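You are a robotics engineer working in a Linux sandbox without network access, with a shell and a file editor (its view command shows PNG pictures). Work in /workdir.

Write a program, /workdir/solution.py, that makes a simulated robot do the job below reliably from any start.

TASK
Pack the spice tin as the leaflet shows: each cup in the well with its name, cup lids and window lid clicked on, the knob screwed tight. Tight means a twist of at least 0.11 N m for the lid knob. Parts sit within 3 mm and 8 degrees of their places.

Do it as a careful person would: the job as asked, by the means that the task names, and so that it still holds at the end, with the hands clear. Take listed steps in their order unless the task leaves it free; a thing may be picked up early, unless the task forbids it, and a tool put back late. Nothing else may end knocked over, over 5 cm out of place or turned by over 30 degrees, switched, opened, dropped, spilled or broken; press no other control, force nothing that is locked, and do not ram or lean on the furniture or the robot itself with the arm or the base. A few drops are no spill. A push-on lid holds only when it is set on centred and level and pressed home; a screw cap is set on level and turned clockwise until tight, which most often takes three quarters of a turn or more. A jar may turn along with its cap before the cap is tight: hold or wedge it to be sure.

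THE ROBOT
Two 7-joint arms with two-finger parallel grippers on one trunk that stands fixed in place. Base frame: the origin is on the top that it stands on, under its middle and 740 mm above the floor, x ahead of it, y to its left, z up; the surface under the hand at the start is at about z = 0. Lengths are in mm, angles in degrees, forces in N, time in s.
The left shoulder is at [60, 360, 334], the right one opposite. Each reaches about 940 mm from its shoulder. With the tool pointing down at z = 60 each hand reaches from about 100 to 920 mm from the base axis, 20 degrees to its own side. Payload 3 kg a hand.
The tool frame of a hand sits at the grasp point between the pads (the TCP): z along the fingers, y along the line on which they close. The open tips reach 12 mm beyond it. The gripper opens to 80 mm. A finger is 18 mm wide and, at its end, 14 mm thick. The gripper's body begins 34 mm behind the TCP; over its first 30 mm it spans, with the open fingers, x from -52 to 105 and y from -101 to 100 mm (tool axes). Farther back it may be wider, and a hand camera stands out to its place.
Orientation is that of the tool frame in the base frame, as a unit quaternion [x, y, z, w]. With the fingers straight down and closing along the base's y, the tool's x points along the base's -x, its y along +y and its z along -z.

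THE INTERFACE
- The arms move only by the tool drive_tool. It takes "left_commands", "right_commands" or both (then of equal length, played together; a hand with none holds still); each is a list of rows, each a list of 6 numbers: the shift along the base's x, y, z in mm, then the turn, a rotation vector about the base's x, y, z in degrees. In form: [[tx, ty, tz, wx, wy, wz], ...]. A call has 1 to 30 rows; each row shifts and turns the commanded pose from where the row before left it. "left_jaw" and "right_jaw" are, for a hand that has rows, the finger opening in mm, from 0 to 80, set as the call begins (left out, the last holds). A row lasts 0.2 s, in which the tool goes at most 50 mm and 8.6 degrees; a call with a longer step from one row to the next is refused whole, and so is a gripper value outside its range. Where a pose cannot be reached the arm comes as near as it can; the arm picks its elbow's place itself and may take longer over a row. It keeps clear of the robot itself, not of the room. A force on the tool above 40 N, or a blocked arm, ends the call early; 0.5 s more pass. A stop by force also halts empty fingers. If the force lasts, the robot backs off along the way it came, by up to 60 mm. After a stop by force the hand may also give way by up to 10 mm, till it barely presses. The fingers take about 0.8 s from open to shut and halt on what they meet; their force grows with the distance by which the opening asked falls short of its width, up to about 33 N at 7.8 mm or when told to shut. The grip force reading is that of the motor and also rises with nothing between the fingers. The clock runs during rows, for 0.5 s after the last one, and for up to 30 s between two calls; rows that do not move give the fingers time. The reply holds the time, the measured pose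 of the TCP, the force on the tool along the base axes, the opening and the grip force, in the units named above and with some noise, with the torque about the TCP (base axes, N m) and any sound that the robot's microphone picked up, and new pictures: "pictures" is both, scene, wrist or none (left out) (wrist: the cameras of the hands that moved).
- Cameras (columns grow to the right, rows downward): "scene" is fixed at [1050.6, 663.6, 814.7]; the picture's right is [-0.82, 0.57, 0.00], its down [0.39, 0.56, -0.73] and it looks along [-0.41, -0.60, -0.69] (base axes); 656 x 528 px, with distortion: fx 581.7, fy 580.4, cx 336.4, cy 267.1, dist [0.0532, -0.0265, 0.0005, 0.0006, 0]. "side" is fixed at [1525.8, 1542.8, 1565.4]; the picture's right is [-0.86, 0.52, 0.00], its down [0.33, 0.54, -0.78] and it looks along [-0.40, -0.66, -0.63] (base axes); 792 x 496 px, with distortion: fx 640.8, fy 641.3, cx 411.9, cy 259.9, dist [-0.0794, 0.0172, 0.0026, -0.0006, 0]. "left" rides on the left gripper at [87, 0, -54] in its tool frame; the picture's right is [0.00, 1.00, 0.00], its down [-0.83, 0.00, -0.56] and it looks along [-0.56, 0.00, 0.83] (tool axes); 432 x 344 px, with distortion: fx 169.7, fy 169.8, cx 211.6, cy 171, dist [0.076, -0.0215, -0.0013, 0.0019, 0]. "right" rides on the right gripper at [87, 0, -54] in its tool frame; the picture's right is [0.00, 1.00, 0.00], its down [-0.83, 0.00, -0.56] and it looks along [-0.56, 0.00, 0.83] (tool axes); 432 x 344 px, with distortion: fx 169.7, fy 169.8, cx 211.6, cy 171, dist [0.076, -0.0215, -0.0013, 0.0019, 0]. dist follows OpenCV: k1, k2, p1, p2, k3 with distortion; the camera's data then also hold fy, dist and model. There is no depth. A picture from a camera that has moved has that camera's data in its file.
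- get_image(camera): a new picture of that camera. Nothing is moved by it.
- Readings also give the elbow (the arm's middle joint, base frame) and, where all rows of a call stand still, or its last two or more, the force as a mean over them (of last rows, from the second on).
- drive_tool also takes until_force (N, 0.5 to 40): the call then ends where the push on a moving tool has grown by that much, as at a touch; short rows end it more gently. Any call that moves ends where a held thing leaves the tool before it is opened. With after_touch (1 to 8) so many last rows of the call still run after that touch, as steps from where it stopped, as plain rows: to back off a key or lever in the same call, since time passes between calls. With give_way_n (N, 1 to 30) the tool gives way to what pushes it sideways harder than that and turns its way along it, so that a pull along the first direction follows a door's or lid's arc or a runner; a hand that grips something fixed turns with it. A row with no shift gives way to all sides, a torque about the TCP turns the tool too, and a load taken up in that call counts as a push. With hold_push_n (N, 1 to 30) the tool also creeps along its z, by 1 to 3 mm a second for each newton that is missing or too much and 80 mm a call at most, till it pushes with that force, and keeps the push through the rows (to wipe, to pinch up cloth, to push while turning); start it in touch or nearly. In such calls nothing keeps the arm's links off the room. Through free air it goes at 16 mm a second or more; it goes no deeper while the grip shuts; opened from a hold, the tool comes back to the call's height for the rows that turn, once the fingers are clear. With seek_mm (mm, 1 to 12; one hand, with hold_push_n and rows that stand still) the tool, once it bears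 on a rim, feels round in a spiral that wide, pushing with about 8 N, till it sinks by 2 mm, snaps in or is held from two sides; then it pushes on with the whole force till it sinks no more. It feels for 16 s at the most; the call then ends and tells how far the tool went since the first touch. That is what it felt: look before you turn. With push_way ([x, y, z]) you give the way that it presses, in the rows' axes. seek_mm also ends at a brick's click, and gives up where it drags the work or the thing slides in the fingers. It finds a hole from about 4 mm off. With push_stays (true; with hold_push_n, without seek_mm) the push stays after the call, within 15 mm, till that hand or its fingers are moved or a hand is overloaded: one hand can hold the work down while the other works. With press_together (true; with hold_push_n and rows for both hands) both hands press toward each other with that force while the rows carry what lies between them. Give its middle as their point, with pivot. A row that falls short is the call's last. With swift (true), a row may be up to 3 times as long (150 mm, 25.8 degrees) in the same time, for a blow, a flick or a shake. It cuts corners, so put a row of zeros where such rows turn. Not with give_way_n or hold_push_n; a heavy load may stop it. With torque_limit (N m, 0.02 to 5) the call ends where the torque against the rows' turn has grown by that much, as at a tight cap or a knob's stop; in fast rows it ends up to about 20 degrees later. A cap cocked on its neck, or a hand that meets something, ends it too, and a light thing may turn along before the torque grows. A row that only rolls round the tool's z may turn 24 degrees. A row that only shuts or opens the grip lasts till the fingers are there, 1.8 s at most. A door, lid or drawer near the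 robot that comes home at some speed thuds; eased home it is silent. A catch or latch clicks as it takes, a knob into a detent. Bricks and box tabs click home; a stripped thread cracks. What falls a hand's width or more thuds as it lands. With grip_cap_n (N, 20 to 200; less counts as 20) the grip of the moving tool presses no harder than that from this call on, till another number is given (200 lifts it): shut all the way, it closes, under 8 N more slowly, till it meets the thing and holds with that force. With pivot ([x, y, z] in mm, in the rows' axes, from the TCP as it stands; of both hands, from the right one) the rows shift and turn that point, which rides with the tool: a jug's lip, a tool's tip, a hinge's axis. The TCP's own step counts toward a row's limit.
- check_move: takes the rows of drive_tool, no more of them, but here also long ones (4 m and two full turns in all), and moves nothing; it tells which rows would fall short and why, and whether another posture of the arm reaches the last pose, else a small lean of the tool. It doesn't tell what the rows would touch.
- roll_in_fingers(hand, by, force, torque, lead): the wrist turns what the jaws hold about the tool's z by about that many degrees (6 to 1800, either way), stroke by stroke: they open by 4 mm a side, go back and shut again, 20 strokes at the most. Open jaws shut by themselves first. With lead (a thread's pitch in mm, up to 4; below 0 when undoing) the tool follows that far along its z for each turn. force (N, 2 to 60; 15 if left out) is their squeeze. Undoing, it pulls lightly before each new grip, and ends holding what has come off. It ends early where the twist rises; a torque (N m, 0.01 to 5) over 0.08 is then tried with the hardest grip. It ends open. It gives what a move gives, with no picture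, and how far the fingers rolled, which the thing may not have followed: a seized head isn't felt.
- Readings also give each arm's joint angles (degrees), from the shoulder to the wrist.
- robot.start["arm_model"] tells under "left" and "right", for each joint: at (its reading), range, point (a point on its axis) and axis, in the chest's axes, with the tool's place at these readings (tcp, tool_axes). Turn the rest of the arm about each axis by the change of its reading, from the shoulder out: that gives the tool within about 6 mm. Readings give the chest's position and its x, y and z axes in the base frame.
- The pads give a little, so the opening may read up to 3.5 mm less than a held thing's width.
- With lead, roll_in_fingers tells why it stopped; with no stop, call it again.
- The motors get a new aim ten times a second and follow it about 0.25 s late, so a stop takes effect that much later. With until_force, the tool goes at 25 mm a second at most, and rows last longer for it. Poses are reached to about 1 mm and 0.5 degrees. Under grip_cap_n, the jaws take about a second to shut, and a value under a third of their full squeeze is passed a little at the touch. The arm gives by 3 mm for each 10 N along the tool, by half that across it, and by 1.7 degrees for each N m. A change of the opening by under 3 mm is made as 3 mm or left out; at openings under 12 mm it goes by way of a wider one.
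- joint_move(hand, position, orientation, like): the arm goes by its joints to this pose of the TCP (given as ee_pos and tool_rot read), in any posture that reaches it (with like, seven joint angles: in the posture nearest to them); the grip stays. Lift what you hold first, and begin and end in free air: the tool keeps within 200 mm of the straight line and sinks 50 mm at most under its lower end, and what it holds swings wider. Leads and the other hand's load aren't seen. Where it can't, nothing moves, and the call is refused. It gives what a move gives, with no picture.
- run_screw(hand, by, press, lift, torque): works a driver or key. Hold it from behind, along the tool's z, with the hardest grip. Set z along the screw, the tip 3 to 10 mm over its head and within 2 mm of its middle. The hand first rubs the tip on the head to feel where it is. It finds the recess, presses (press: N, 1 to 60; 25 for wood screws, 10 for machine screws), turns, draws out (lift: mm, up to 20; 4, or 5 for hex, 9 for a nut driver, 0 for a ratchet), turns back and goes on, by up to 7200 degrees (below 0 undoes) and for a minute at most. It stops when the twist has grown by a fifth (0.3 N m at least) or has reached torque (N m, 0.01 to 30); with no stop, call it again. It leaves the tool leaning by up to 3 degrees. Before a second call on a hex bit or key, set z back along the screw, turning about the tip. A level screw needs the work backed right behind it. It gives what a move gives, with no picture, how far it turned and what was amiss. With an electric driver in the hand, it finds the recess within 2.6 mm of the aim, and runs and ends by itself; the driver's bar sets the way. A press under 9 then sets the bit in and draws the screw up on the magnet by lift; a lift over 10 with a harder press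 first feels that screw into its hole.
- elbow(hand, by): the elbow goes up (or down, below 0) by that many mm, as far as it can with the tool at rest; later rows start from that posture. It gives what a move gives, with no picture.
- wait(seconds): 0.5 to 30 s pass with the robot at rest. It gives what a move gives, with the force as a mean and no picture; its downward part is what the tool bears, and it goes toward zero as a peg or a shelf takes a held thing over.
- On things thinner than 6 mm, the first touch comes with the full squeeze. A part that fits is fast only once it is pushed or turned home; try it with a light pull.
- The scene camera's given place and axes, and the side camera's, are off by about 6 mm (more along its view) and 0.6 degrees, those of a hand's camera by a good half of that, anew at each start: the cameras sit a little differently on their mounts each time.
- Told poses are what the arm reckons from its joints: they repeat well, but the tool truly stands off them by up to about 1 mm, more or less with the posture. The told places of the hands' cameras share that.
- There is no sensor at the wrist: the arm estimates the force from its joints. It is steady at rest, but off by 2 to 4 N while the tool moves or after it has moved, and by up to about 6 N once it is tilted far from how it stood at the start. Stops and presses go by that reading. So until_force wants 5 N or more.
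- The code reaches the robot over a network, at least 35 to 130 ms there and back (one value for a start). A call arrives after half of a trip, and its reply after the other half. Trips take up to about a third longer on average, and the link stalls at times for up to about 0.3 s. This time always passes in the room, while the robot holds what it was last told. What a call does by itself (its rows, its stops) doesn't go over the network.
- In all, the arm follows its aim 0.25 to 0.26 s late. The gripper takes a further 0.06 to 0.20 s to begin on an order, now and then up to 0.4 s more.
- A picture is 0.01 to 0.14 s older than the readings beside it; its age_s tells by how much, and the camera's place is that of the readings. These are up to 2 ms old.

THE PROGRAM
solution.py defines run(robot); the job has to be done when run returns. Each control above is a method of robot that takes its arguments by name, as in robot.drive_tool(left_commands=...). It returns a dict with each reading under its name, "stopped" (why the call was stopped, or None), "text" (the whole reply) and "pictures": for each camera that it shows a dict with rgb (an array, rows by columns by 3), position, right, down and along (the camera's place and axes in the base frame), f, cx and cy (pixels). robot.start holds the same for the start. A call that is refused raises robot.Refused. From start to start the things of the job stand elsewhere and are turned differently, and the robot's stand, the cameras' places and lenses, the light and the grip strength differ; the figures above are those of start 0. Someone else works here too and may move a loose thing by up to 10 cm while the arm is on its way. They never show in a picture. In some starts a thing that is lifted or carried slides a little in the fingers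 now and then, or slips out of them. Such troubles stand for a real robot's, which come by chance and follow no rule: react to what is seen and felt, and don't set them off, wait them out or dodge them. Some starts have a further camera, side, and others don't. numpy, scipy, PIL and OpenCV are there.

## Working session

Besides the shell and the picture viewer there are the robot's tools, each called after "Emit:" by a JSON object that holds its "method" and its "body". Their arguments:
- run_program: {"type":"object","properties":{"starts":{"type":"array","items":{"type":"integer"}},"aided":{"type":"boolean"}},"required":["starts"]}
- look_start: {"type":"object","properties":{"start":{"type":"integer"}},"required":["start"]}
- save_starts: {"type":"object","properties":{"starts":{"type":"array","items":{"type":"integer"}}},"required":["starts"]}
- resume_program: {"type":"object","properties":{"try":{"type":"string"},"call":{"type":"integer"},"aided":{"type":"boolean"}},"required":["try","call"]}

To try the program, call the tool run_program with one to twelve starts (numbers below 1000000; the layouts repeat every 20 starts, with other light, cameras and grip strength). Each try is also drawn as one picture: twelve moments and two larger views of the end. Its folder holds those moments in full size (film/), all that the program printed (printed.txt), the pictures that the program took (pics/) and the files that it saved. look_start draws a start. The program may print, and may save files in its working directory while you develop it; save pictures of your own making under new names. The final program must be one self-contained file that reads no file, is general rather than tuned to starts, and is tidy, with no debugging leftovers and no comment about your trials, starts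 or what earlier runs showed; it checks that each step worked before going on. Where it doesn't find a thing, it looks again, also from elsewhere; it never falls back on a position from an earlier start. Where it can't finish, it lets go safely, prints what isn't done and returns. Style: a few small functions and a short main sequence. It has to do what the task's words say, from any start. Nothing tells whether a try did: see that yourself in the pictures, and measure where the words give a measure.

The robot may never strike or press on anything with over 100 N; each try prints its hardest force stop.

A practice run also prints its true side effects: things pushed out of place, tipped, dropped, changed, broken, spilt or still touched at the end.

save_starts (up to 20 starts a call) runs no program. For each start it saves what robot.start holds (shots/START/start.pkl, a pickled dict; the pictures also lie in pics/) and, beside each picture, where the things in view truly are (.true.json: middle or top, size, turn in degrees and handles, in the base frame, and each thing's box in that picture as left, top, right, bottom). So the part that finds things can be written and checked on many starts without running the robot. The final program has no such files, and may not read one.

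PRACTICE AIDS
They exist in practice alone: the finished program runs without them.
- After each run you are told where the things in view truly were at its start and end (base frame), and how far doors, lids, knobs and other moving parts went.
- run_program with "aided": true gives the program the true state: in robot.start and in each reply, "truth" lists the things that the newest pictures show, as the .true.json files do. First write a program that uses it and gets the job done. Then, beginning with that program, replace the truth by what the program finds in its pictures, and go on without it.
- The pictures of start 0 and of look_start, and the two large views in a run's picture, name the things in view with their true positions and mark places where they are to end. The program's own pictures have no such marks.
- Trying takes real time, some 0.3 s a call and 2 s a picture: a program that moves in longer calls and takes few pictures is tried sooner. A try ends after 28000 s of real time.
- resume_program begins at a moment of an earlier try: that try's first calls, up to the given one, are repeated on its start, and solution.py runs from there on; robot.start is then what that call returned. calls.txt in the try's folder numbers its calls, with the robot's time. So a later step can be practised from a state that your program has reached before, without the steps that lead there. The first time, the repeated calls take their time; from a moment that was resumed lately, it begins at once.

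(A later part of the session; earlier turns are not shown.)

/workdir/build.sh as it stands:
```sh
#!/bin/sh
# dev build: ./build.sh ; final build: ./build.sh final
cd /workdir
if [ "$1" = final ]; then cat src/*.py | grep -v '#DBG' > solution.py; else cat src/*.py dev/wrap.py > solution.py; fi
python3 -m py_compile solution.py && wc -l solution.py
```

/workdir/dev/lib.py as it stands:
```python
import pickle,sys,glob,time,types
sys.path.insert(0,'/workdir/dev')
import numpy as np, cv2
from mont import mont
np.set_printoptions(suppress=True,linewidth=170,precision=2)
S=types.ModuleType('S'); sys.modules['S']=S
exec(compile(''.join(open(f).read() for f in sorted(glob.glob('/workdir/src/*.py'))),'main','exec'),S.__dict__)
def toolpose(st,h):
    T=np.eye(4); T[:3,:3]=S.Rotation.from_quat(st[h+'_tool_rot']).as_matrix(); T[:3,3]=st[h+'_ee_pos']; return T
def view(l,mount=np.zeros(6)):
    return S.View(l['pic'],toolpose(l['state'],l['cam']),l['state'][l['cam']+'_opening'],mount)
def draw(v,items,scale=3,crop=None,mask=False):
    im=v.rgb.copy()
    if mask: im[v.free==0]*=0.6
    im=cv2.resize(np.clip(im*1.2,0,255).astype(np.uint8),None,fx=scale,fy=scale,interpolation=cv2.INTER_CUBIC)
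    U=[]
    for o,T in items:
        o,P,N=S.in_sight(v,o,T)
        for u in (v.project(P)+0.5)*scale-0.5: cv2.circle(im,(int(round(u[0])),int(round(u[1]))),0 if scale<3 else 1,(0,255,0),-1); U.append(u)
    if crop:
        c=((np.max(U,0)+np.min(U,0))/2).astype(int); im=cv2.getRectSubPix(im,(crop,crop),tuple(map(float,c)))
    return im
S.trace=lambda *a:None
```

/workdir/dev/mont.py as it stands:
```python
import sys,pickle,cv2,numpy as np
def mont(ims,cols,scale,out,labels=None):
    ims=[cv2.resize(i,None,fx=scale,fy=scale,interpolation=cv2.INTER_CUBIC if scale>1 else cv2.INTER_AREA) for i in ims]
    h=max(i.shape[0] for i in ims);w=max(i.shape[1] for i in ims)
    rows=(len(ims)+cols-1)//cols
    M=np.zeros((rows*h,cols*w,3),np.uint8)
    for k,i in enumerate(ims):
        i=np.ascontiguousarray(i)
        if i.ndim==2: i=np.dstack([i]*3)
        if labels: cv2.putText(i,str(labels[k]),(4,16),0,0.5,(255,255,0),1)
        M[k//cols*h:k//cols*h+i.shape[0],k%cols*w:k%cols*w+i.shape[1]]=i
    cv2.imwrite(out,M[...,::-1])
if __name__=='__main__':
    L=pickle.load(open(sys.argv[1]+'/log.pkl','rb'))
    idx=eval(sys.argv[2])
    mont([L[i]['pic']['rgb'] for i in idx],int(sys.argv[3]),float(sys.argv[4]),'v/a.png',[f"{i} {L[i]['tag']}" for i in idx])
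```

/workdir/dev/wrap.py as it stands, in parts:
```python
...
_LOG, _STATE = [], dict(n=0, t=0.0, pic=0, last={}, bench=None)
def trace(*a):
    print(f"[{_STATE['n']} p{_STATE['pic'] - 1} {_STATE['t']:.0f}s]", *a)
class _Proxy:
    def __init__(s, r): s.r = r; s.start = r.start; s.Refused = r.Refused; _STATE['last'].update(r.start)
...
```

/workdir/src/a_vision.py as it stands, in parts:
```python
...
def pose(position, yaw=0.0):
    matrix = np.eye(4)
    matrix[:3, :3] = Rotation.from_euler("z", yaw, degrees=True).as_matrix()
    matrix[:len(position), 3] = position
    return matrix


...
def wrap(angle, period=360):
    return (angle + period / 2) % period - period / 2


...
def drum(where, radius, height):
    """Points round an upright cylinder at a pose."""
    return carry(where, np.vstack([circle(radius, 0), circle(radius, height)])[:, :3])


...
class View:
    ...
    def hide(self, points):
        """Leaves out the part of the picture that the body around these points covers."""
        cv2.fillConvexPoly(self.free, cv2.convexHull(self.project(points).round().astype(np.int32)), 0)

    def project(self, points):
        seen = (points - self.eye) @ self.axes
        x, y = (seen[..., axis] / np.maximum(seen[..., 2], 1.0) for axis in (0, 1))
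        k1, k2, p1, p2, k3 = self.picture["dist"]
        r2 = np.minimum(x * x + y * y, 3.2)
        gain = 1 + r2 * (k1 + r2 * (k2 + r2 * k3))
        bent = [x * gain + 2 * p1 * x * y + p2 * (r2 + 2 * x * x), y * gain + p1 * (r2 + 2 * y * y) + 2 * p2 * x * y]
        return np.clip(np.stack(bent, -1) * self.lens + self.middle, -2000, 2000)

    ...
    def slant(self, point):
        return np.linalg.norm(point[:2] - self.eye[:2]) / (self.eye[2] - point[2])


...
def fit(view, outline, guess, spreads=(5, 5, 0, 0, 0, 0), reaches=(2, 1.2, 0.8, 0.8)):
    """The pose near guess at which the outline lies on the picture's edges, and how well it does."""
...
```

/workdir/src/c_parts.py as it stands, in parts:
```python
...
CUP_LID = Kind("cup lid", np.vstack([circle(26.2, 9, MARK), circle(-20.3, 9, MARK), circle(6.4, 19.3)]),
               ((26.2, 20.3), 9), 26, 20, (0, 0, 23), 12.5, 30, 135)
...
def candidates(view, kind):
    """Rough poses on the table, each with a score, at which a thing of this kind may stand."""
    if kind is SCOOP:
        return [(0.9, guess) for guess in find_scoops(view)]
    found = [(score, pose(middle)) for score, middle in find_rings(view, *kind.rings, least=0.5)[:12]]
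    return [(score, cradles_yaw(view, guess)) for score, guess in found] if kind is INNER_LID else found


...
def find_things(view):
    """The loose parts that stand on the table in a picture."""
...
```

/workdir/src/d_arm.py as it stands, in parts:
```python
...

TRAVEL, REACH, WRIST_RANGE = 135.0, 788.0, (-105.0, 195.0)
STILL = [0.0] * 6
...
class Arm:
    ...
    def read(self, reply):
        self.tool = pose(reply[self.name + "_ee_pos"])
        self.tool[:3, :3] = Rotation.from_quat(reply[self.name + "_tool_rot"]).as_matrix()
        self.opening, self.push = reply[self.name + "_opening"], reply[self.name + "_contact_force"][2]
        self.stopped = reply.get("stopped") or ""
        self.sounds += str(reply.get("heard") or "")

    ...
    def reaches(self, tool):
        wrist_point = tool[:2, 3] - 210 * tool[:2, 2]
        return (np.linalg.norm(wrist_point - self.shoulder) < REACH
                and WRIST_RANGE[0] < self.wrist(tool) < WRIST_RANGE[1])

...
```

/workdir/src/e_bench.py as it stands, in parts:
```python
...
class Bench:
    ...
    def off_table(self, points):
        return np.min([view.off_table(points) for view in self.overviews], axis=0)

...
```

Emit:
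{"method": "run_program", "body": {"starts": [31,32], "aided": true}}

```text
start 31: the program ran to its end; ended at 587 s after 419 calls; force stops 0; side effects: none; picture: runs/016_start31/film.png
truly, at the start (base frame, mm): spice tin middle [502.0, -88.0, 41.0], turned 92.0 degrees; turmeric cup middle [712.0, -394.0, 18.0], turned -5.0 degrees; chilli cup middle [719.0, -610.0, 18.0], turned -122.0 degrees; mint cup middle [710.0, -307.0, 18.0], turned 111.0 degrees; cumin cup middle [678.0, -96.0, 18.0], turned 92.0 degrees; salt cup middle [708.0, -197.0, 18.0], turned 122.0 degrees; mustard cup middle [535.0, -504.0, 18.0], turned 8.0 degrees; rock salt cup middle [623.0, -524.0, 18.0], turned 8.0 degrees; inner lid middle [515.0, -323.0, 10.0], turned 87.0 degrees; spice scoop middle [648.0, -214.0, 7.0], turned 90.0 degrees; spice scoop middle [659.0, 90.0, 7.0], turned 93.0 degrees; cup lid middle [720.0, -2.0, 10.0], turned 88.0 degrees; cup lid middle [725.0, 91.0, 10.0], turned 90.0 degrees; cup lid middle [681.0, 232.0, 10.0], turned -148.0 degrees; cup lid middle [730.0, 411.0, 10.0], turned -88.0 degrees; cup lid middle [600.0, 339.0, 10.0], turned -76.0 degrees
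truly, at the end (base frame, mm): spice tin middle [502.0, -88.0, 41.0], turned 92.0 degrees; turmeric cup middle [503.0, -88.0, 22.0], turned -72.0 degrees; chilli cup middle [501.0, -22.0, 22.0], turned 50.0 degrees; mint cup middle [443.0, -56.0, 22.0], turned -122.0 degrees; cumin cup middle [445.0, -123.0, 22.0], turned 123.0 degrees; salt cup middle [505.0, -152.0, 22.0], turned -178.0 degrees; mustard cup middle [560.0, -120.0, 22.0], turned -30.0 degrees; rock salt cup middle [559.0, -52.0, 22.0], turned 40.0 degrees; inner lid middle [515.0, -323.0, 10.0], turned 87.0 degrees; spice scoop middle [648.0, -214.0, 7.0], turned 90.0 degrees; spice scoop middle [659.0, 90.0, 7.0], turned 93.0 degrees; cup lid middle [503.0, -88.0, 44.0], turned 10.0 degrees; cup lid middle [501.0, -22.0, 44.0], turned 42.0 degrees; cup lid middle [443.0, -56.0, 44.0], turned 34.0 degrees; cup lid middle [730.0, 411.0, 10.0], turned -88.0 degrees; cup lid middle [445.0, -123.0, 44.0], turned 156.0 degrees
.4 
[331 p72 483s]    press [ 505.4 -151.1   58.1] 7.5 
[332 p72 484s]    press [ 505.4 -150.9   58. ] 8.9 
[333 p72 485s]    press [ 505.5 -151.3   57.7] 12.6 
[334 p72 486s]    press [ 505.7 -151.5   57.7] 14.6 
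[335 p72 486s]    press [ 505.9 -151.7   57.5] 17.9 
[336 p72 487s]    press [ 505.5 -151.4   56.5] 19.3 snap
[341 p73 493s]   inspect [ 0.5 -0.5 -0.4] tilt 0.4 yaw -0.0 0.87
[341 p73 493s]   inspect flat [ 0.6 -0.3  0. ] 0.87
[343 p74 498s]  fetch mustard lid left yaw 60 plain True [624.  423.8] [(array([624.4, 423.8]), 0.94)]
[346 p75 502s]   second [-0.2 -0.3] 0.0 0.93
[347 p75 504s]   take cup lid [624.4 423.8  23. ] short -0.2 [624.3 424.4  22.8]
[348 p75 505s]   width 12.5
[351 p76 513s]   hold [-0.1  0.2 -0.2] tilt 1.2 0.7
[351 p76 513s]   track (array([502.5, -87.1]), 92.5) 0.82
[351 p76 513s]   base [-0.4  0.9] 0.92
[357 p76 520s]   entry [-0.6  0.   9.2]
[358 p76 523s]   set [ 560.2 -118.7   56.9] gap 1.2 [ 560.1 -118.7   58.1] 3.6 
[359 p76 524s]    press [ 560.3 -118.9   58. ] 7.4 
[360 p76 524s]    press [ 560.5 -119.1   58. ] 7.2 
[361 p76 525s]    press [ 560.6 -119.2   58. ] 8.7 
[362 p76 526s]    press [ 560.7 -119.7   57.8] 12.7 
[363 p76 527s]    press [ 561.  -120.    57.7] 14.4 
[364 p76 528s]    press [ 561.1 -120.1   57.6] 17.5 
[365 p76 528s]    press [ 561.  -120.    56.4] 15.2 snap
[370 p77 534s]   inspect [ 0.4 -1.2  0.2] tilt 0.5 yaw 0.0 1.0
[370 p77 534s]   inspect flat [ 0.6 -1.2  0. ] 1.0
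[372 p78 538s]  fetch rock salt lid left yaw 0 plain True [729.  410.7] []
[376 p80 542s]  fetch rock salt lid left yaw 0 plain True [729.3 411. ] []
[380 p82 546s]  fetch rock salt lid left yaw 0 plain True [729.4 411.1] []
[384 p84 550s]  fetch rock salt lid left yaw 0 plain True [729.3 411.1] []
[388 p86 554s]  fetch rock salt lid left yaw 0 plain True [729.3 411.2] []
[392 p88 558s]  fetch rock salt lid left yaw 0 plain True [729.3 411. ] []
[396 p90 562s]  fetch rock salt lid left yaw 0 plain True [729.2 410.9] []
[400 p92 566s]  fetch rock salt lid left yaw 0 plain True [729.2 411.1] []
[404 p94 570s]  fetch rock salt lid left yaw 0 plain True [729.1 410.8] []
[408 p96 574s]  fetch rock salt lid left yaw 0 plain True [729.  411.1] []
[412 p98 578s]  fetch rock salt lid left yaw 0 plain True [729.3 410.7] []
[416 p100 582s]  fetch rock salt lid left yaw 0 plain True [729.2 410.8] []
Stopped: the cup lid could not be taken.
Not done: rock salt lid, inner lid, first scoop, second scoop, window lid, knob
[419 p101 587s] END None

start 32: the program ran to its end; ended at 265 s after 173 calls; force stops 0; side effects: none; picture: runs/016_start32/film.png
truly, at the start (base frame, mm): spice tin middle [501.0, -97.0, 41.0], turned -179.0 degrees; turmeric cup middle [704.0, -343.0, 18.0], turned 87.0 degrees; chilli cup middle [665.0, -518.0, 18.0], turned 45.0 degrees; mint cup middle [694.0, -272.0, 18.0], turned 1.0 degrees; cumin cup middle [714.0, -89.0, 18.0], turned -35.0 degrees; salt cup middle [718.0, -198.0, 18.0], turned -104.0 degrees; mustard cup middle [729.0, -424.0, 18.0], turned 174.0 degrees; rock salt cup middle [286.0, -434.0, 18.0], turned -89.0 degrees; inner lid middle [520.0, -335.0, 10.0], turned 90.0 degrees; spice scoop middle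 [644.0, -217.0, 7.0], turned 90.0 degrees; spice scoop middle [650.0, -51.0, 7.0], turned 89.0 degrees; cup lid middle [711.0, 5.0, 10.0], turned 86.0 degrees; cup lid middle [721.0, 78.0, 10.0], turned 95.0 degrees; cup lid middle [712.0, 157.0, 10.0], turned 83.0 degrees; cup lid middle [695.0, 251.0, 10.0], turned -153.0 degrees; cup lid middle [673.0, 363.0, 10.0], turned 31.0 degrees
truly, at the end (base frame, mm): spice tin middle [501.0, -97.0, 41.0], turned -179.0 degrees; turmeric cup middle [500.0, -96.0, 22.0], turned 27.0 degrees; chilli cup middle [434.0, -98.0, 22.0], turned -134.0 degrees; mint cup middle [469.0, -154.0, 22.0], turned 28.0 degrees; cumin cup middle [534.0, -154.0, 22.0], turned -134.0 degrees; salt cup middle [568.0, -95.0, 22.0], turned -133.0 degrees; mustard cup middle [532.0, -39.0, 22.0], turned -135.0 degrees; rock salt cup middle [286.0, -434.0, 18.0], turned -89.0 degrees; inner lid middle [520.0, -335.0, 10.0], turned 90.0 degrees; spice scoop middle [644.0, -217.0, 7.0], turned 90.0 degrees; spice scoop middle [650.0, -51.0, 7.0], turned 89.0 degrees; cup lid middle [711.0, 5.0, 10.0], turned 86.0 degrees; cup lid middle [721.0, 78.0, 10.0], turned 95.0 degrees; cup lid middle [712.0, 157.0, 10.0], turned 83.0 degrees; cup lid middle [695.0, 251.0, 10.0], turned -153.0 degrees; cup lid middle [673.0, 363.0, 10.0], turned 31.0 degrees
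 0.0 0.84
[96 p30 152s]   take mint [ 694.2 -272.1   40.5] short -0.4 [ 695.  -272.5   40.1]
[97 p30 154s]   width 50.8
[100 p31 158s]   hold [1.3 0.6 0. ] tilt 0.2 0.92
[100 p31 158s]   track (array([500.4, -96.6]), -179.8) 0.76
[106 p31 166s]   entry [ 0.1 -0.  11.8]
[107 p31 168s]   set [ 469.1 -152.8   44.1] gap 0.4 [ 469.4 -153.1   49.9] -0.9 
[111 p32 172s]   inspect [ 0.6 -0.1  0.4] tilt 0.8 yaw -0.0 0.82
[111 p32 172s]   inspect flat [0.9 0.5 0. ] 0.82
[113 p33 174s]  fetch cumin right yaw 40 plain True [715.1 -87.9] [(array([714.2, -88.6]), 0.9)]
[116 p34 178s]   second [-0.5 -0.2] 0.0 0.82
[117 p34 180s]   take cumin [714.2 -88.6  40.5] short 0.3 [714.8 -89.3  40.8]
[118 p34 181s]   width 50.8
[121 p35 187s]   hold [ 0.5  0.5 -1. ] tilt 0.4 0.76
[121 p35 187s]   track (array([500.6, -96.7]), -179.3) 0.66
[125 p35 193s]   entry [ 0.1 -0.2 11.8]
[126 p35 194s]   set [ 534.5 -154.3   43.8] gap 0.5 [ 534.7 -154.4   50. ] 1.0 
[130 p36 199s]   inspect [-0.   0.2 -0.2] tilt 2.5 yaw 0.0 1.0
[130 p36 199s]   inspect flat [ 0.4 -1.2  0. ] 0.9
[132 p37 202s]  fetch salt right yaw 30 plain True [ 718.6 -198.6] [(array([ 718.5, -198.4]), 0.85)]
[135 p38 206s]   second [-0.8  0.2] 0.0 0.7
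[136 p38 208s]   take salt [ 718.5 -198.4   40.5] short -0.2 [ 718.3 -198.7   40.3]
[137 p38 210s]   width 51.2
[140 p39 214s]   hold [ 0.8  0.5 -0.5] tilt 0.5 0.8
[140 p39 214s]   track (array([500.5, -96.7]), -179.3) 0.63
[145 p39 221s]   entry [-0.2  0.2 11.8]
[146 p39 223s]   set [566.7 -96.4  43.8] gap 0.6 [566.  -96.7  50.1] -0.1 
[150 p40 227s]   inspect [-0.7  0.2 -0.2] tilt 3.5 yaw -0.0 0.92
[150 p40 227s]   inspect flat [1.7 0.3 0. ] 0.72
[152 p41 230s]  fetch mustard right yaw 10 plain True [ 729.8 -424.1] [(array([ 729.4, -424.7]), 0.91)]
[155 p42 234s]   second [-0.4  0.2] 0.0 0.72
[156 p42 235s]   take mustard [ 729.4 -424.7   40.5] short -0.1 [ 728.9 -424.2   40.4]
[157 p42 237s]   width 50.8
[160 p43 243s]   hold [ 0.5  0.4 -0.1] tilt 0.1 0.94
[160 p43 243s]   track (array([500.4, -96.9]), -179.1) 0.79
[163 p43 249s]   entry [ 0.3  0.2 11.9]
[164 p43 250s]   set [532.9 -39.3  44.3] gap -0.2 [532.9 -39.5  49.3] 0.9 
[168 p44 254s]   inspect [-1.2 -0.7 -0.1] tilt 2.1 yaw -0.0 1.0
[168 p44 254s]   inspect flat [-0.5  0.3  0. ] 0.9
Stopped: the right arm does not get to its place.
Not done: rock salt, turmeric lid, chilli lid, mint lid, cumin lid, salt lid, mustard lid, rock salt lid, inner lid, first scoop, second scoop, window lid, knob
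[173 p44 265s] END None
```

```bash
cd /workdir && cat > dev/t.py <<'EOF'
from lib import *
L=pickle.load(open('runs/016_start31/log.pkl','rb'))
ims=[]
for i in (78,79):
    l=L[i]; v=view(l,l['mount'])
    for s,g in S.candidates(v,S.CUP_LID)[:3]:
        print(i,s,g[:2,3],v.slant(g[:3,3]),(v.off_table(S.drum(g,34,0))==0).mean(),S.fit(v,S.CUP_LID.outline,g)[1])
    ims+= [l['pic']['rgb'],(np.minimum(v.table_distance,20)*12).astype(np.uint8)]
mont(ims,4,1,'v/a.png')
EOF
python3 dev/t.py; grep -v press runs/016_start31/printed.txt | sed -n 3,400p | grep -E "hold|track|base|set|inspect flat|second" | cut -c1-110 | awk '{$1="";$3=""; print}' | tail -42; tail -6 runs/016_start32/calls.txt
```

```text
78 0.97978455 [729.66 410.81] 0.4614365676045979 1.0 1.0
79 0.9859822 [729.57 410.65] 0.30729243123221456 1.0 1.0
79 0.5116828 [731.07 640.15] 0.8771061516781208 0.0 0.2802547770700637
 p51  second [-0.4 -0.2] 0.0 0.78
 p52  hold [ 1.1 0.1 -0.7] tilt 0.3 0.78
 p52  track (array([501.7, -86.8]), 92.0) 0.7
 p52  set [558.1 -51.9 43.7] gap 0.6 [558.7 -52.1 50.1] 1.6
 p53  inspect flat [1.6 0. 0. ] 0.74
 p55  second [0.1 0. ] 0.0 0.9
 p56  hold [-0.7 0.3 0.6] tilt 0.4 0.77
 p56  track (array([502.3, -87.1]), 91.7) 0.73
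 p56  base [-0.1 -0.3] 0.97
 p56  set [501.3 -87. 58.2] gap 0.7 [501.6 -87.5 58.9] 0.9
 p57  inspect flat [-0.2 -0.5 0. ] 1.0
 p59  second [-0.2 -0.1] 0.0 0.8
 p60  hold [-0.4 0.2 0.4] tilt 0.5 0.58
 p60  track (array([501.7, -86.5]), 91.8) 0.56
 p60  base [-0.8 -0.1] 0.74
 p60  set [500.3 -20.8 58.2] gap 0.7 [500.9 -21. 58.9] 2.5
 p61  inspect flat [-0.1 -0. 0. ] 0.82
 p63  second [-0.1 0.1] 0.0 0.81
 p64  hold [-0.8 0.1 0. ] tilt 1.5 0.61
 p64  track (array([502.8, -87.4]), 92.5) 0.69
 p64  base [0.7 0.6] 0.71
 p64  set [443.4 -55.5 57.6] gap 0.6 [444.2 -56.1 58.2] 0.9
 p65  inspect flat [ 0.2 -0.1 0. ] 1.0
 p67  second [-0.1 0.5] 0.0 0.84
 p68  hold [-0.5 0. 0.4] tilt 0.8 0.59
 p68  track (array([502.8, -87.2]), 92.4) 0.74
 p68  base [0.7 1.7] 0.96
 p68  set [ 445.2 -122.2 58.1] gap 0.4 [ 445.9 -122.7 58.5] 0.5
 p69  inspect flat [ 0.2 -0.1 0. ] 0.98
 p71  second [-0.4 0.2] 0.0 0.86
 p72  hold [-1.4 0.2 0.2] tilt 0.3 0.67
 p72  track (array([502.9, -87.3]), 92.4) 0.75
 p72  base [0.7 0.6] 0.53
 p72  set [ 504.6 -150.4 57.4] gap 0.8 [ 505.2 -150.6 58.2] 1.3
 p73  inspect flat [ 0.6 -0.3 0. ] 0.87
 p75  second [-0.2 -0.3] 0.0 0.93
 p76  hold [-0.1 0.2 -0.2] tilt 1.2 0.7
 p76  track (array([502.5, -87.1]), 92.5) 0.82
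 p76  base [-0.4 0.9] 0.92
 p76  set [ 560.2 -118.7 56.9] gap 1.2 [ 560.1 -118.7 58.1] 3.6
 p77  inspect flat [ 0.6 -1.2 0. ] 1.0
 done:  salt lid, inner lid, first scoop, second scoop, window lid, knob
168 254.5 s get_image
169 259.5 s drive_tool
170 260.5 s drive_tool
171 261.2 s drive_tool
172 262.2 s drive_tool
173 264.7 s drive_tool
```

View /workdir/v/a.png

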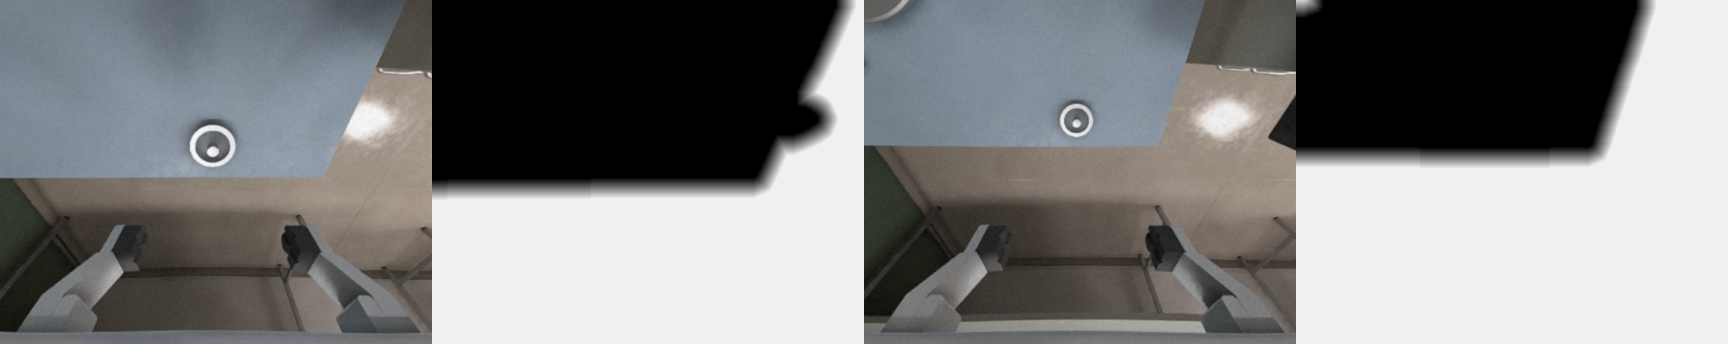

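```bash
cd /workdir && cat > dev/t.py <<'EOF'
from lib import *
L=pickle.load(open('runs/016_start31/log.pkl','rb'))
for i in (78,79):
    l=L[i]; v=view(l,l['mount'])
    print([(t.name,t.pose[:2,3],t.score) for t in S.find_things(v)])
    v.hide(S.drum(l['tin'],109,85))
    print([(t.name,t.pose[:2,3],t.score) for t in S.find_things(v)],v.free.mean())
EOF
python3 dev/t.py; python3 - <<'EOF'
import pickle,numpy as np
np.set_printoptions(suppress=True,precision=1,linewidth=170)
s=pickle.load(open('/workdir/shots/0/start.pkl','rb'))
for j in s['arm_model']['right']['joints'] if 'joints' in s['arm_model']['right'] else s['arm_model']['right'].items(): print(j)
print({k:v for k,v in s['arm_model']['right'].items() if k!='joints'})
EOF
```

```text
[('cup lid', array([729.13, 411.22]), np.float64(0.9437486173808518))]
[] 0.0
[('cup lid', array([729.32, 410.98]), np.float64(0.9622618466976404))]
[('cup lid', array([729.32, 410.98]), np.float64(0.9622618466976404))] 0.7629131675279931
('at', [5.23, -18.32, 8.58, 136.63, 3.06, 61.47, 11.95])
('range', [[-164.0, 164.0], [-99.0, 99.0], [-164.0, 164.0], [6.0, 174.0], [-164.0, 164.0], [-33.0, 179.0], [-209.0, 119.0]])
('point', [[60.0, -360.0, 0.0], [60.0, -360.0, 0.0], [-38.9, -369.0, 300.0], [37.1, -349.7, 325.7], [404.9, -267.6, 215.0], [404.9, -267.6, 215.0], [491.1, -249.4, 108.1]])
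('axis', [[0.0, 0.0, 1.0], [-0.0911, 0.9958, 0.0], [-0.3129, -0.0286, 0.9493], [-0.2311, 0.9718, -0.0469], [0.8601, 0.1815, -0.4767], [-0.2065, 0.9785, 0.0001], [0.001, 0.0003, -1.0]])
('slides', [False, False, False, False, False, False, False])
('tcp', [491.2, -249.4, 8.1])
('tool_axes', [[-1.0, 0.0007, -0.001], [0.0007, 1.0, 0.0003], [0.001, 0.0003, -1.0]])
{'at': [5.23, -18.32, 8.58, 136.63, 3.06, 61.47, 11.95], 'range': [[-164.0, 164.0], [-99.0, 99.0], [-164.0, 164.0], [6.0, 174.0], [-164.0, 164.0], [-33.0, 179.0], [-209.0, 119.0]], 'point': [[60.0, -360.0, 0.0], [60.0, -360.0, 0.0], [-38.9, -369.0, 300.0], [37.1, -349.7, 325.7], [404.9, -267.6, 215.0], [404.9, -267.6, 215.0], [491.1, -249.4, 108.1]], 'axis': [[0.0, 0.0, 1.0], [-0.0911, 0.9958, 0.0], [-0.3129, -0.0286, 0.9493], [-0.2311, 0.9718, -0.0469], [0.8601, 0.1815, -0.4767], [-0.2065, 0.9785, 0.0001], [0.001, 0.0003, -1.0]], 'slides': [False, False, False, False, False, False, False], 'tcp': [491.2, -249.4, 8.1], 'tool_axes': [[-1.0, 0.0007, -0.001], [0.0007, 1.0, 0.0003], [0.001, 0.0003, -1.0]]}
```

```bash
cd /workdir && ls shots | head -30 | tr '\n' ' '; ls shots/0/pics; cat > dev/t.py <<'EOF'
import json,glob,numpy as np
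for s in range(20):
    seen={}
    for f in glob.glob(f'shots/{s}/pics/*.true.json'):
        d=json.load(open(f)); d=d if isinstance(d,list) else d.get('things',d)
        for t in d: seen[(t['name'],tuple(t['centre'][:2]))]=t
    out=[]
    for (n,c),t in seen.items():
        r=min(np.hypot(c[0]-60,c[1]-sg*360) for sg in (1,-1))
        if r<345 or r>735: out.append(f"{n} {c} r={r:.0f}")
    print(s,len(seen),out)
EOF
python3 dev/t.py
cat > solution.py <<'EOF'
import numpy as np
def run(robot):
    p=np.array(robot.start['right_ee_pos'])
    for goal in ([286,-434,135],[286,-434,40],[310,-434,135],[330,-434,135],[350,-434,135],[330,-434,40],[310,-434,40]):
        a=np.array([460,-434,135])
        r=robot.check_move(right_commands=[[*(a-p),0,0,0],[*(goal-a),0,0,0]])
        print(goal,r['text'][:420].replace('\n',' | '))
    print(r.keys())
EOF
```

```text
0 1 10 11 12 13 14 15 16 17 18 19 2 3 4 5 6 7 8 9 000_left.json
000_left.png
000_left.true.json
000_right.json
000_right.png
000_right.true.json
000_scene.json
000_scene.png
000_scene.true.json
000_side.json
000_side.png
000_side.true.json
0 16 ['cup lid (708.0, -3.0) r=740']
1 16 ['cup lid (741.0, -37.0) r=754']
2 16 ['rock salt cup (298.0, -459.0) r=258']
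3 16 ['spice scoop (744.0, -76.0) r=741', 'spice scoop (762.0, 96.0) r=750']
4 16 ['cup lid (728.0, 12.0) r=753']
5 16 ['rock salt cup (365.0, -453.0) r=319', 'cup lid (728.0, 35.0) r=743']
6 16 ['cup lid (714.0, -9.0) r=742']
7 16 ['spice scoop (736.0, -52.0) r=743']
8 16 ['cup lid (733.0, 61.0) r=736']
9 16 ['cup lid (732.0, -13.0) r=756']
10 16 ['cup lid (727.0, 42.0) r=739']
11 16 ['cup lid (720.0, -2.0) r=751']
12 16 ['rock salt cup (286.0, -433.0) r=237', 'cup lid (711.0, 5.0) r=742']
13 16 ['cup lid (706.0, 7.0) r=736']
14 16 ['cumin cup (714.0, 5.0) r=744']
15 16 ['cup lid (729.0, -5.0) r=757']
16 16 []
17 16 ['cup lid (728.0, 9.0) r=755', 'cup lid (388.0, 412.0) r=332']
18 16 ['cup lid (739.0, 8.0) r=765']
19 16 ['cup lid (339.0, 267.0) r=294']
```

Emit:
{"method": "run_program", "body": {"starts": [32], "aided": true}}

```text
start 32: the program ran to its end; ended at 0 s after 7 calls; force stops 0; side effects: none; picture: runs/017_start32/film.png
truly, at the start (base frame, mm): spice tin middle [501.0, -97.0, 41.0], turned -179.0 degrees; turmeric cup middle [704.0, -343.0, 18.0], turned 87.0 degrees; chilli cup middle [665.0, -518.0, 18.0], turned 45.0 degrees; mint cup middle [694.0, -272.0, 18.0], turned 1.0 degrees; cumin cup middle [714.0, -89.0, 18.0], turned -35.0 degrees; salt cup middle [718.0, -198.0, 18.0], turned -104.0 degrees; mustard cup middle [729.0, -424.0, 18.0], turned 174.0 degrees; rock salt cup middle [286.0, -434.0, 18.0], turned -89.0 degrees; inner lid middle [520.0, -335.0, 10.0], turned 90.0 degrees; spice scoop middle [644.0, -217.0, 7.0], turned 90.0 degrees; spice scoop middle [650.0, -51.0, 7.0], turned 89.0 degrees; cup lid middle [711.0, 5.0, 10.0], turned 86.0 degrees; cup lid middle [721.0, 78.0, 10.0],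 turned 95.0 degrees; cup lid middle [712.0, 157.0, 10.0], turned 83.0 degrees; cup lid middle [695.0, 251.0, 10.0], turned -153.0 degrees; cup lid middle [673.0, 363.0, 10.0], turned 31.0 degrees
truly, at the end (base frame, mm): spice tin middle [501.0, -97.0, 41.0], turned -179.0 degrees; turmeric cup middle [704.0, -343.0, 18.0], turned 87.0 degrees; chilli cup middle [665.0, -518.0, 18.0], turned 45.0 degrees; mint cup middle [694.0, -272.0, 18.0], turned 1.0 degrees; cumin cup middle [714.0, -89.0, 18.0], turned -35.0 degrees; salt cup middle [718.0, -198.0, 18.0], turned -104.0 degrees; mustard cup middle [729.0, -424.0, 18.0], turned 174.0 degrees; rock salt cup middle [286.0, -434.0, 18.0], turned -89.0 degrees; inner lid middle [520.0, -335.0, 10.0], turned 90.0 degrees; spice scoop middle [644.0, -217.0, 7.0], turned 90.0 degrees; spice scoop middle [650.0, -51.0, 7.0], turned 89.0 degrees; cup lid middle [711.0, 5.0, 10.0], turned 86.0 degrees; cup lid middle [721.0, 78.0, 10.0], turned 95.0 degrees; cup lid middle [712.0, 157.0, 10.0], turned 83.0 degrees; cup lid middle [695.0, 251.0, 10.0], turned -153.0 degrees; cup lid middle [673.0, 363.0, 10.0], turned 31.0 degrees
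[286, -434, 135] right hand would fall short: row 2 (row 2: joint 4 at its end (1 is at the shoulder); short by 22.0 mm and 0.0 degrees; another posture of the arm reaches the last pose)
[286, -434, 40] every row is in reach
[310, -434, 135] every row is in reach
[330, -434, 135] every row is in reach
[350, -434, 135] every row is in reach
[330, -434, 40] every row is in reach
[310, -434, 40] every row is in reach
dict_keys(['stopped', 'text', 'every row is in reach', 'truth', 'pictures'])
```

```bash
cd /workdir && python3 dev/mont.py runs/016_start32 "[16,17,18,19,20]" 3 1.2 && python3 - <<'EOF'
import cv2,numpy as np
a=cv2.imread('/workdir/v/a.png'); s=cv2.imread('/workdir/runs/016_start32/pics/000_scene.png')
c=cv2.resize(s[60:260,100:350],(518,413),interpolation=cv2.INTER_CUBIC)
a[413:826,1036:1554]=c[:a.shape[0]-413,:a.shape[1]-1036]
cv2.imwrite('/workdir/v/a.png',a)
EOF
sed -n 4p runs/016_start32/printed.txt | sed 's/array//g' | cut -c1-900
```

```text
[50 p20 80s] survey [('cup lid', ([720.,  78.]), 0.91), ('cup lid', ([428., 436.]), 0.88), ('cup lid', ([673., 363.]), 0.88), ('chilli', ([ 667., -516.]), 0.86), ('cup lid', ([696., 251.]), 0.85), ('inner lid', ([ 520., -335.]), 0.84), ('window lid', ([514., 145.]), 0.84), ('cup lid', ([712., 157.]), 0.84), ('mustard', ([ 729., -424.]), 0.84), ('cumin', ([715., -88.]), 0.82), ('cup lid', ([710.,   5.]), 0.8), ('scoop', ([650., -52.]), 0.8), ('cup lid', ([541., 311.]), 0.8), ('scoop', ([ 643., -217.]), 0.75), ('mint', ([ 697., -270.]), 0.72), ('salt', ([ 719., -197.]), 0.7), ('knob', ([ 610., -610.]), 0.89), ('rock salt', ([ 286., -433.]), 0.63), ('turmeric', ([ 707., -342.]), 0.63)]
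```

View /workdir/v/a.png

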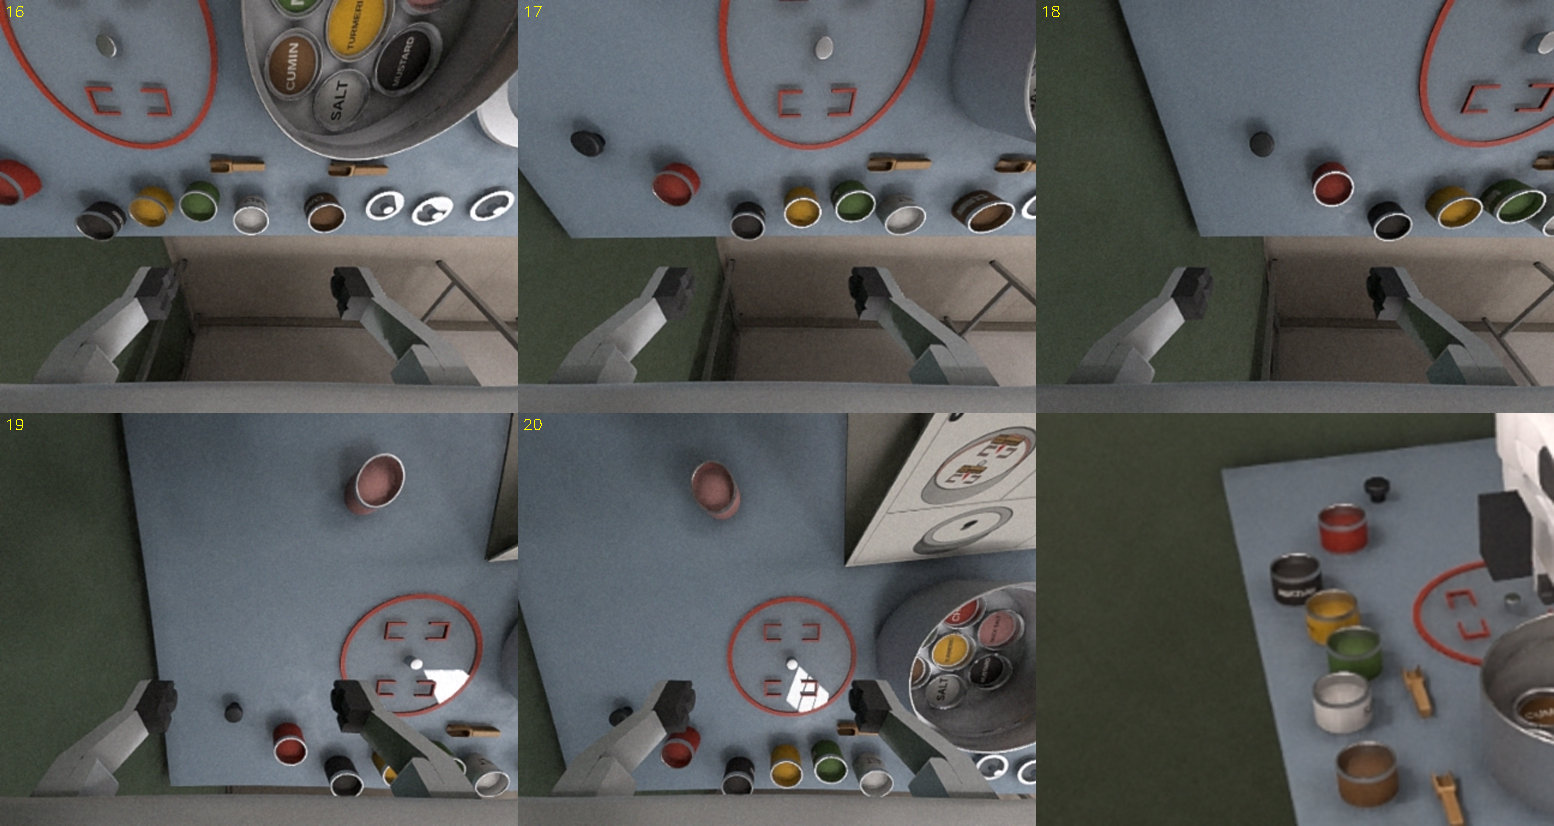

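```bash
cd /workdir && python3 - <<'EOF'
p='src/a_vision.py'; s=open(p).read()
s=s.replace('''        cv2.fillConvexPoly(self.free, cv2.convexHull(self.project(points).round().astype(np.int32)), 0)
''','''        points = points[(points - self.eye) @ self.axes[:, 2] > 15]
        if len(points):
            cv2.fillConvexPoly(self.free, cv2.convexHull(self.project(points).round().astype(np.int32)), 0)
''')
s=s.replace("-2000, 2000)","-9000, 9000)")
open(p,'w').write(s)
p='src/d_arm.py'; s=open(p).read()
s=s.replace("TRAVEL, REACH, WRIST_RANGE = 135.0, 788.0, (-105.0, 195.0)","TRAVEL, REACH, WRIST_RANGE = 135.0, (272.0, 788.0), (-105.0, 195.0)")
s=s.replace("(np.linalg.norm(wrist_point - self.shoulder) < REACH\n","(REACH[0] < np.linalg.norm(wrist_point - self.shoulder) < REACH[1]\n")
open(p,'w').write(s)
p='dev/wrap.py'; s=open(p).read()
s=s.replace('''def trace(*a):
    print(f"[{_STATE['n']} p{_STATE['pic'] - 1} {_STATE['t']:.0f}s]", *a)
''','''_OUT = open('trace.txt', 'w')
def trace(*a):
    head = f"[{_STATE['n']} p{_STATE['pic'] - 1} {_STATE['t']:.0f}s]"
    print(head, *a, file=_OUT, flush=True)
    if a[0].strip().isupper(): print(head, *a)
''')
open(p,'w').write(s)
EOF
./build.sh
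```

```text
1192 solution.py
```

Emit:
{"method": "run_program", "body": {"starts": [31,32,33], "aided": true}}

```text
start 31: the program ran to its end; ended at 939 s after 570 calls; force stops 0; side effects: none; picture: runs/018_start31/film.png
truly, at the start (base frame, mm): spice tin middle [502.0, -88.0, 41.0], turned 92.0 degrees; turmeric cup middle [712.0, -394.0, 18.0], turned -5.0 degrees; chilli cup middle [719.0, -610.0, 18.0], turned -122.0 degrees; mint cup middle [710.0, -307.0, 18.0], turned 111.0 degrees; cumin cup middle [678.0, -96.0, 18.0], turned 92.0 degrees; salt cup middle [708.0, -197.0, 18.0], turned 122.0 degrees; mustard cup middle [535.0, -504.0, 18.0], turned 8.0 degrees; rock salt cup middle [623.0, -524.0, 18.0], turned 8.0 degrees; inner lid middle [515.0, -323.0, 10.0], turned 87.0 degrees; spice scoop middle [648.0, -214.0, 7.0], turned 90.0 degrees; spice scoop middle [659.0, 90.0, 7.0], turned 93.0 degrees; cup lid middle [720.0, -2.0, 10.0], turned 88.0 degrees; cup lid middle [725.0, 91.0, 10.0], turned 90.0 degrees; cup lid middle [681.0, 232.0, 10.0], turned -148.0 degrees; cup lid middle [730.0, 411.0, 10.0], turned -88.0 degrees; cup lid middle [600.0, 339.0, 10.0], turned -76.0 degrees
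truly, at the end (base frame, mm): spice tin middle [502.0, -88.0, 41.0], turned 92.0 degrees; turmeric cup middle [504.0, -89.0, 22.0], turned -72.0 degrees; chilli cup middle [501.0, -23.0, 22.0], turned 60.0 degrees; mint cup middle [443.0, -57.0, 22.0], turned -127.0 degrees; cumin cup middle [445.0, -124.0, 22.0], turned 123.0 degrees; salt cup middle [506.0, -154.0, 22.0], turned -177.0 degrees; mustard cup middle [562.0, -119.0, 22.0], turned -30.0 degrees; rock salt cup middle [559.0, -53.0, 22.0], turned 41.0 degrees; inner lid middle [503.0, -89.0, 68.0], turned 92.0 degrees; spice scoop middle [551.0, -87.0, 69.0], turned 92.0 degrees; spice scoop middle [454.0, -92.0, 69.0], turned 93.0 degrees; cup lid middle [504.0, -89.0, 44.0], turned 9.0 degrees; cup lid middle [501.0, -23.0, 44.0], turned 41.0 degrees; cup lid middle [443.0, -57.0, 44.0], turned 34.0 degrees; cup lid middle [559.0, -53.0, 44.0], turned -55.0 degrees; cup lid middle [445.0, -124.0, 44.0], turned 156.0 degrees
[566 p108 934s] STOP the twist at the wrist rose to the torque asked for None
[570 p109 940s] END None

start 32: the program ran to its end; ended at 973 s after 645 calls; force stops 0; side effects: none; picture: runs/018_start32/film.png
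truly, at the start (base frame, mm): spice tin middle [501.0, -97.0, 41.0], turned -179.0 degrees; turmeric cup middle [704.0, -343.0, 18.0], turned 87.0 degrees; chilli cup middle [665.0, -518.0, 18.0], turned 45.0 degrees; mint cup middle [694.0, -272.0, 18.0], turned 1.0 degrees; cumin cup middle [714.0, -89.0, 18.0], turned -35.0 degrees; salt cup middle [718.0, -198.0, 18.0], turned -104.0 degrees; mustard cup middle [729.0, -424.0, 18.0], turned 174.0 degrees; rock salt cup middle [286.0, -434.0, 18.0], turned -89.0 degrees; inner lid middle [520.0, -335.0, 10.0], turned 90.0 degrees; spice scoop middle [644.0, -217.0, 7.0], turned 90.0 degrees; spice scoop middle [650.0, -51.0, 7.0], turned 89.0 degrees; cup lid middle [711.0, 5.0, 10.0], turned 86.0 degrees; cup lid middle [721.0, 78.0, 10.0], turned 95.0 degrees; cup lid middle [712.0, 157.0, 10.0], turned 83.0 degrees; cup lid middle [695.0, 251.0, 10.0], turned -153.0 degrees; cup lid middle [673.0, 363.0, 10.0], turned 31.0 degrees
truly, at the end (base frame, mm): spice tin middle [501.0, -97.0, 41.0], turned -179.0 degrees; turmeric cup middle [502.0, -97.0, 22.0], turned 29.0 degrees; chilli cup middle [434.0, -98.0, 22.0], turned -134.0 degrees; mint cup middle [468.0, -154.0, 22.0], turned 28.0 degrees; cumin cup middle [535.0, -154.0, 22.0], turned -135.0 degrees; salt cup middle [568.0, -97.0, 22.0], turned -133.0 degrees; mustard cup middle [535.0, -39.0, 22.0], turned -170.0 degrees; rock salt cup middle [468.0, -40.0, 22.0], turned 31.0 degrees; inner lid middle [502.0, -97.0, 68.0], turned -179.0 degrees; spice scoop middle [686.0, -254.0, 7.0], turned -180.0 degrees; spice scoop middle [685.0, 63.0, 7.0], turned -179.0 degrees; cup lid middle [502.0, -97.0, 44.0], turned 137.0 degrees; cup lid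 middle [434.0, -98.0, 44.0], turned -44.0 degrees; cup lid middle [468.0, -154.0, 44.0], turned 3.0 degrees; cup lid middle [535.0, -154.0, 44.0], turned 176.0 degrees; cup lid middle [535.0, -39.0, 44.0], turned 112.0 degrees
[177 p46 262s] STOP stopped in row 6 (right hand): the held thing left the tool; the commanded pose is now the measured one None
[177 p46 262s] HEARD thud
[177 p46 262s]   SLIP the cup slipped out of the fingers [ 616.2 -332.7  134.6]
[625 p123 937s] STOP stopped in row 7 (right hand): the held thing left the tool; the commanded pose is now the measured one None
[625 p123 937s]   SLIP the scoop slipped out of the fingers [ 676.4 -254.9   90.4]
Stopped: the scoop does not go into its place.
Not done: first scoop, second scoop, window lid, knob
[645 p126 973s] END None

start 33: the program ran to its end; ended at 362 s after 238 calls; force stops 0; side effects: none; picture: runs/018_start33/film.png
truly, at the start (base frame, mm): spice tin middle [499.0, -89.0, 41.0], turned 98.0 degrees; turmeric cup middle [661.0, -333.0, 18.0], turned 82.0 degrees; chilli cup middle [719.0, -567.0, 18.0], turned -137.0 degrees; mint cup middle [721.0, -256.0, 18.0], turned 87.0 degrees; cumin cup middle [684.0, -81.0, 18.0], turned 80.0 degrees; salt cup middle [704.0, -173.0, 18.0], turned 92.0 degrees; mustard cup middle [696.0, -466.0, 18.0], turned -9.0 degrees; rock salt cup middle [547.0, -610.0, 18.0], turned -22.0 degrees; inner lid middle [477.0, -351.0, 10.0], turned 102.0 degrees; spice scoop middle [650.0, -232.0, 7.0], turned 92.0 degrees; spice scoop middle [648.0, 94.0, 7.0], turned 92.0 degrees; cup lid middle [706.0, 7.0, 10.0], turned 101.0 degrees; cup lid middle [709.0, 96.0, 10.0], turned 4.0 degrees; cup lid middle [700.0, 244.0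, 10.0], turned -105.0 degrees; cup lid middle [598.0, 330.0, 10.0], turned -179.0 degrees; cup lid middle [713.0, 355.0, 10.0], turned 41.0 degrees
truly, at the end (base frame, mm): spice tin middle [499.0, -89.0, 41.0], turned 98.0 degrees; turmeric cup middle [499.0, -89.0, 22.0], turned 41.0 degrees; chilli cup middle [489.0, -23.0, 22.0], turned -39.0 degrees; mint cup middle [437.0, -63.0, 22.0], turned -166.0 degrees; cumin cup middle [446.0, -130.0, 22.0], turned 148.0 degrees; salt cup middle [509.0, -155.0, 22.0], turned 159.0 degrees; mustard cup middle [560.0, -113.0, 22.0], turned -41.0 degrees; rock salt cup middle [547.0, -610.0, 18.0], turned -22.0 degrees; inner lid middle [477.0, -351.0, 10.0], turned 102.0 degrees; spice scoop middle [650.0, -232.0, 7.0], turned 92.0 degrees; spice scoop middle [648.0, 94.0, 7.0], turned 92.0 degrees; cup lid middle [706.0, 7.0, 10.0], turned 101.0 degrees; cup lid middle [709.0, 96.0, 10.0], turned 4.0 degrees; cup lid middle [700.0, 244.0, 10.0], turned -105.0 degrees; cup lid middle [598.0, 330.0, 10.0], turned -179.0 degrees; cup lid middle [713.0, 355.0, 10.0], turned 41.0 degrees
Stopped: the cup could not be taken.
Not done: rock salt, turmeric lid, chilli lid, mint lid, cumin lid, salt lid, mustard lid, rock salt lid, inner lid, first scoop, second scoop, window lid, knob
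[238 p73 362s] END None
```

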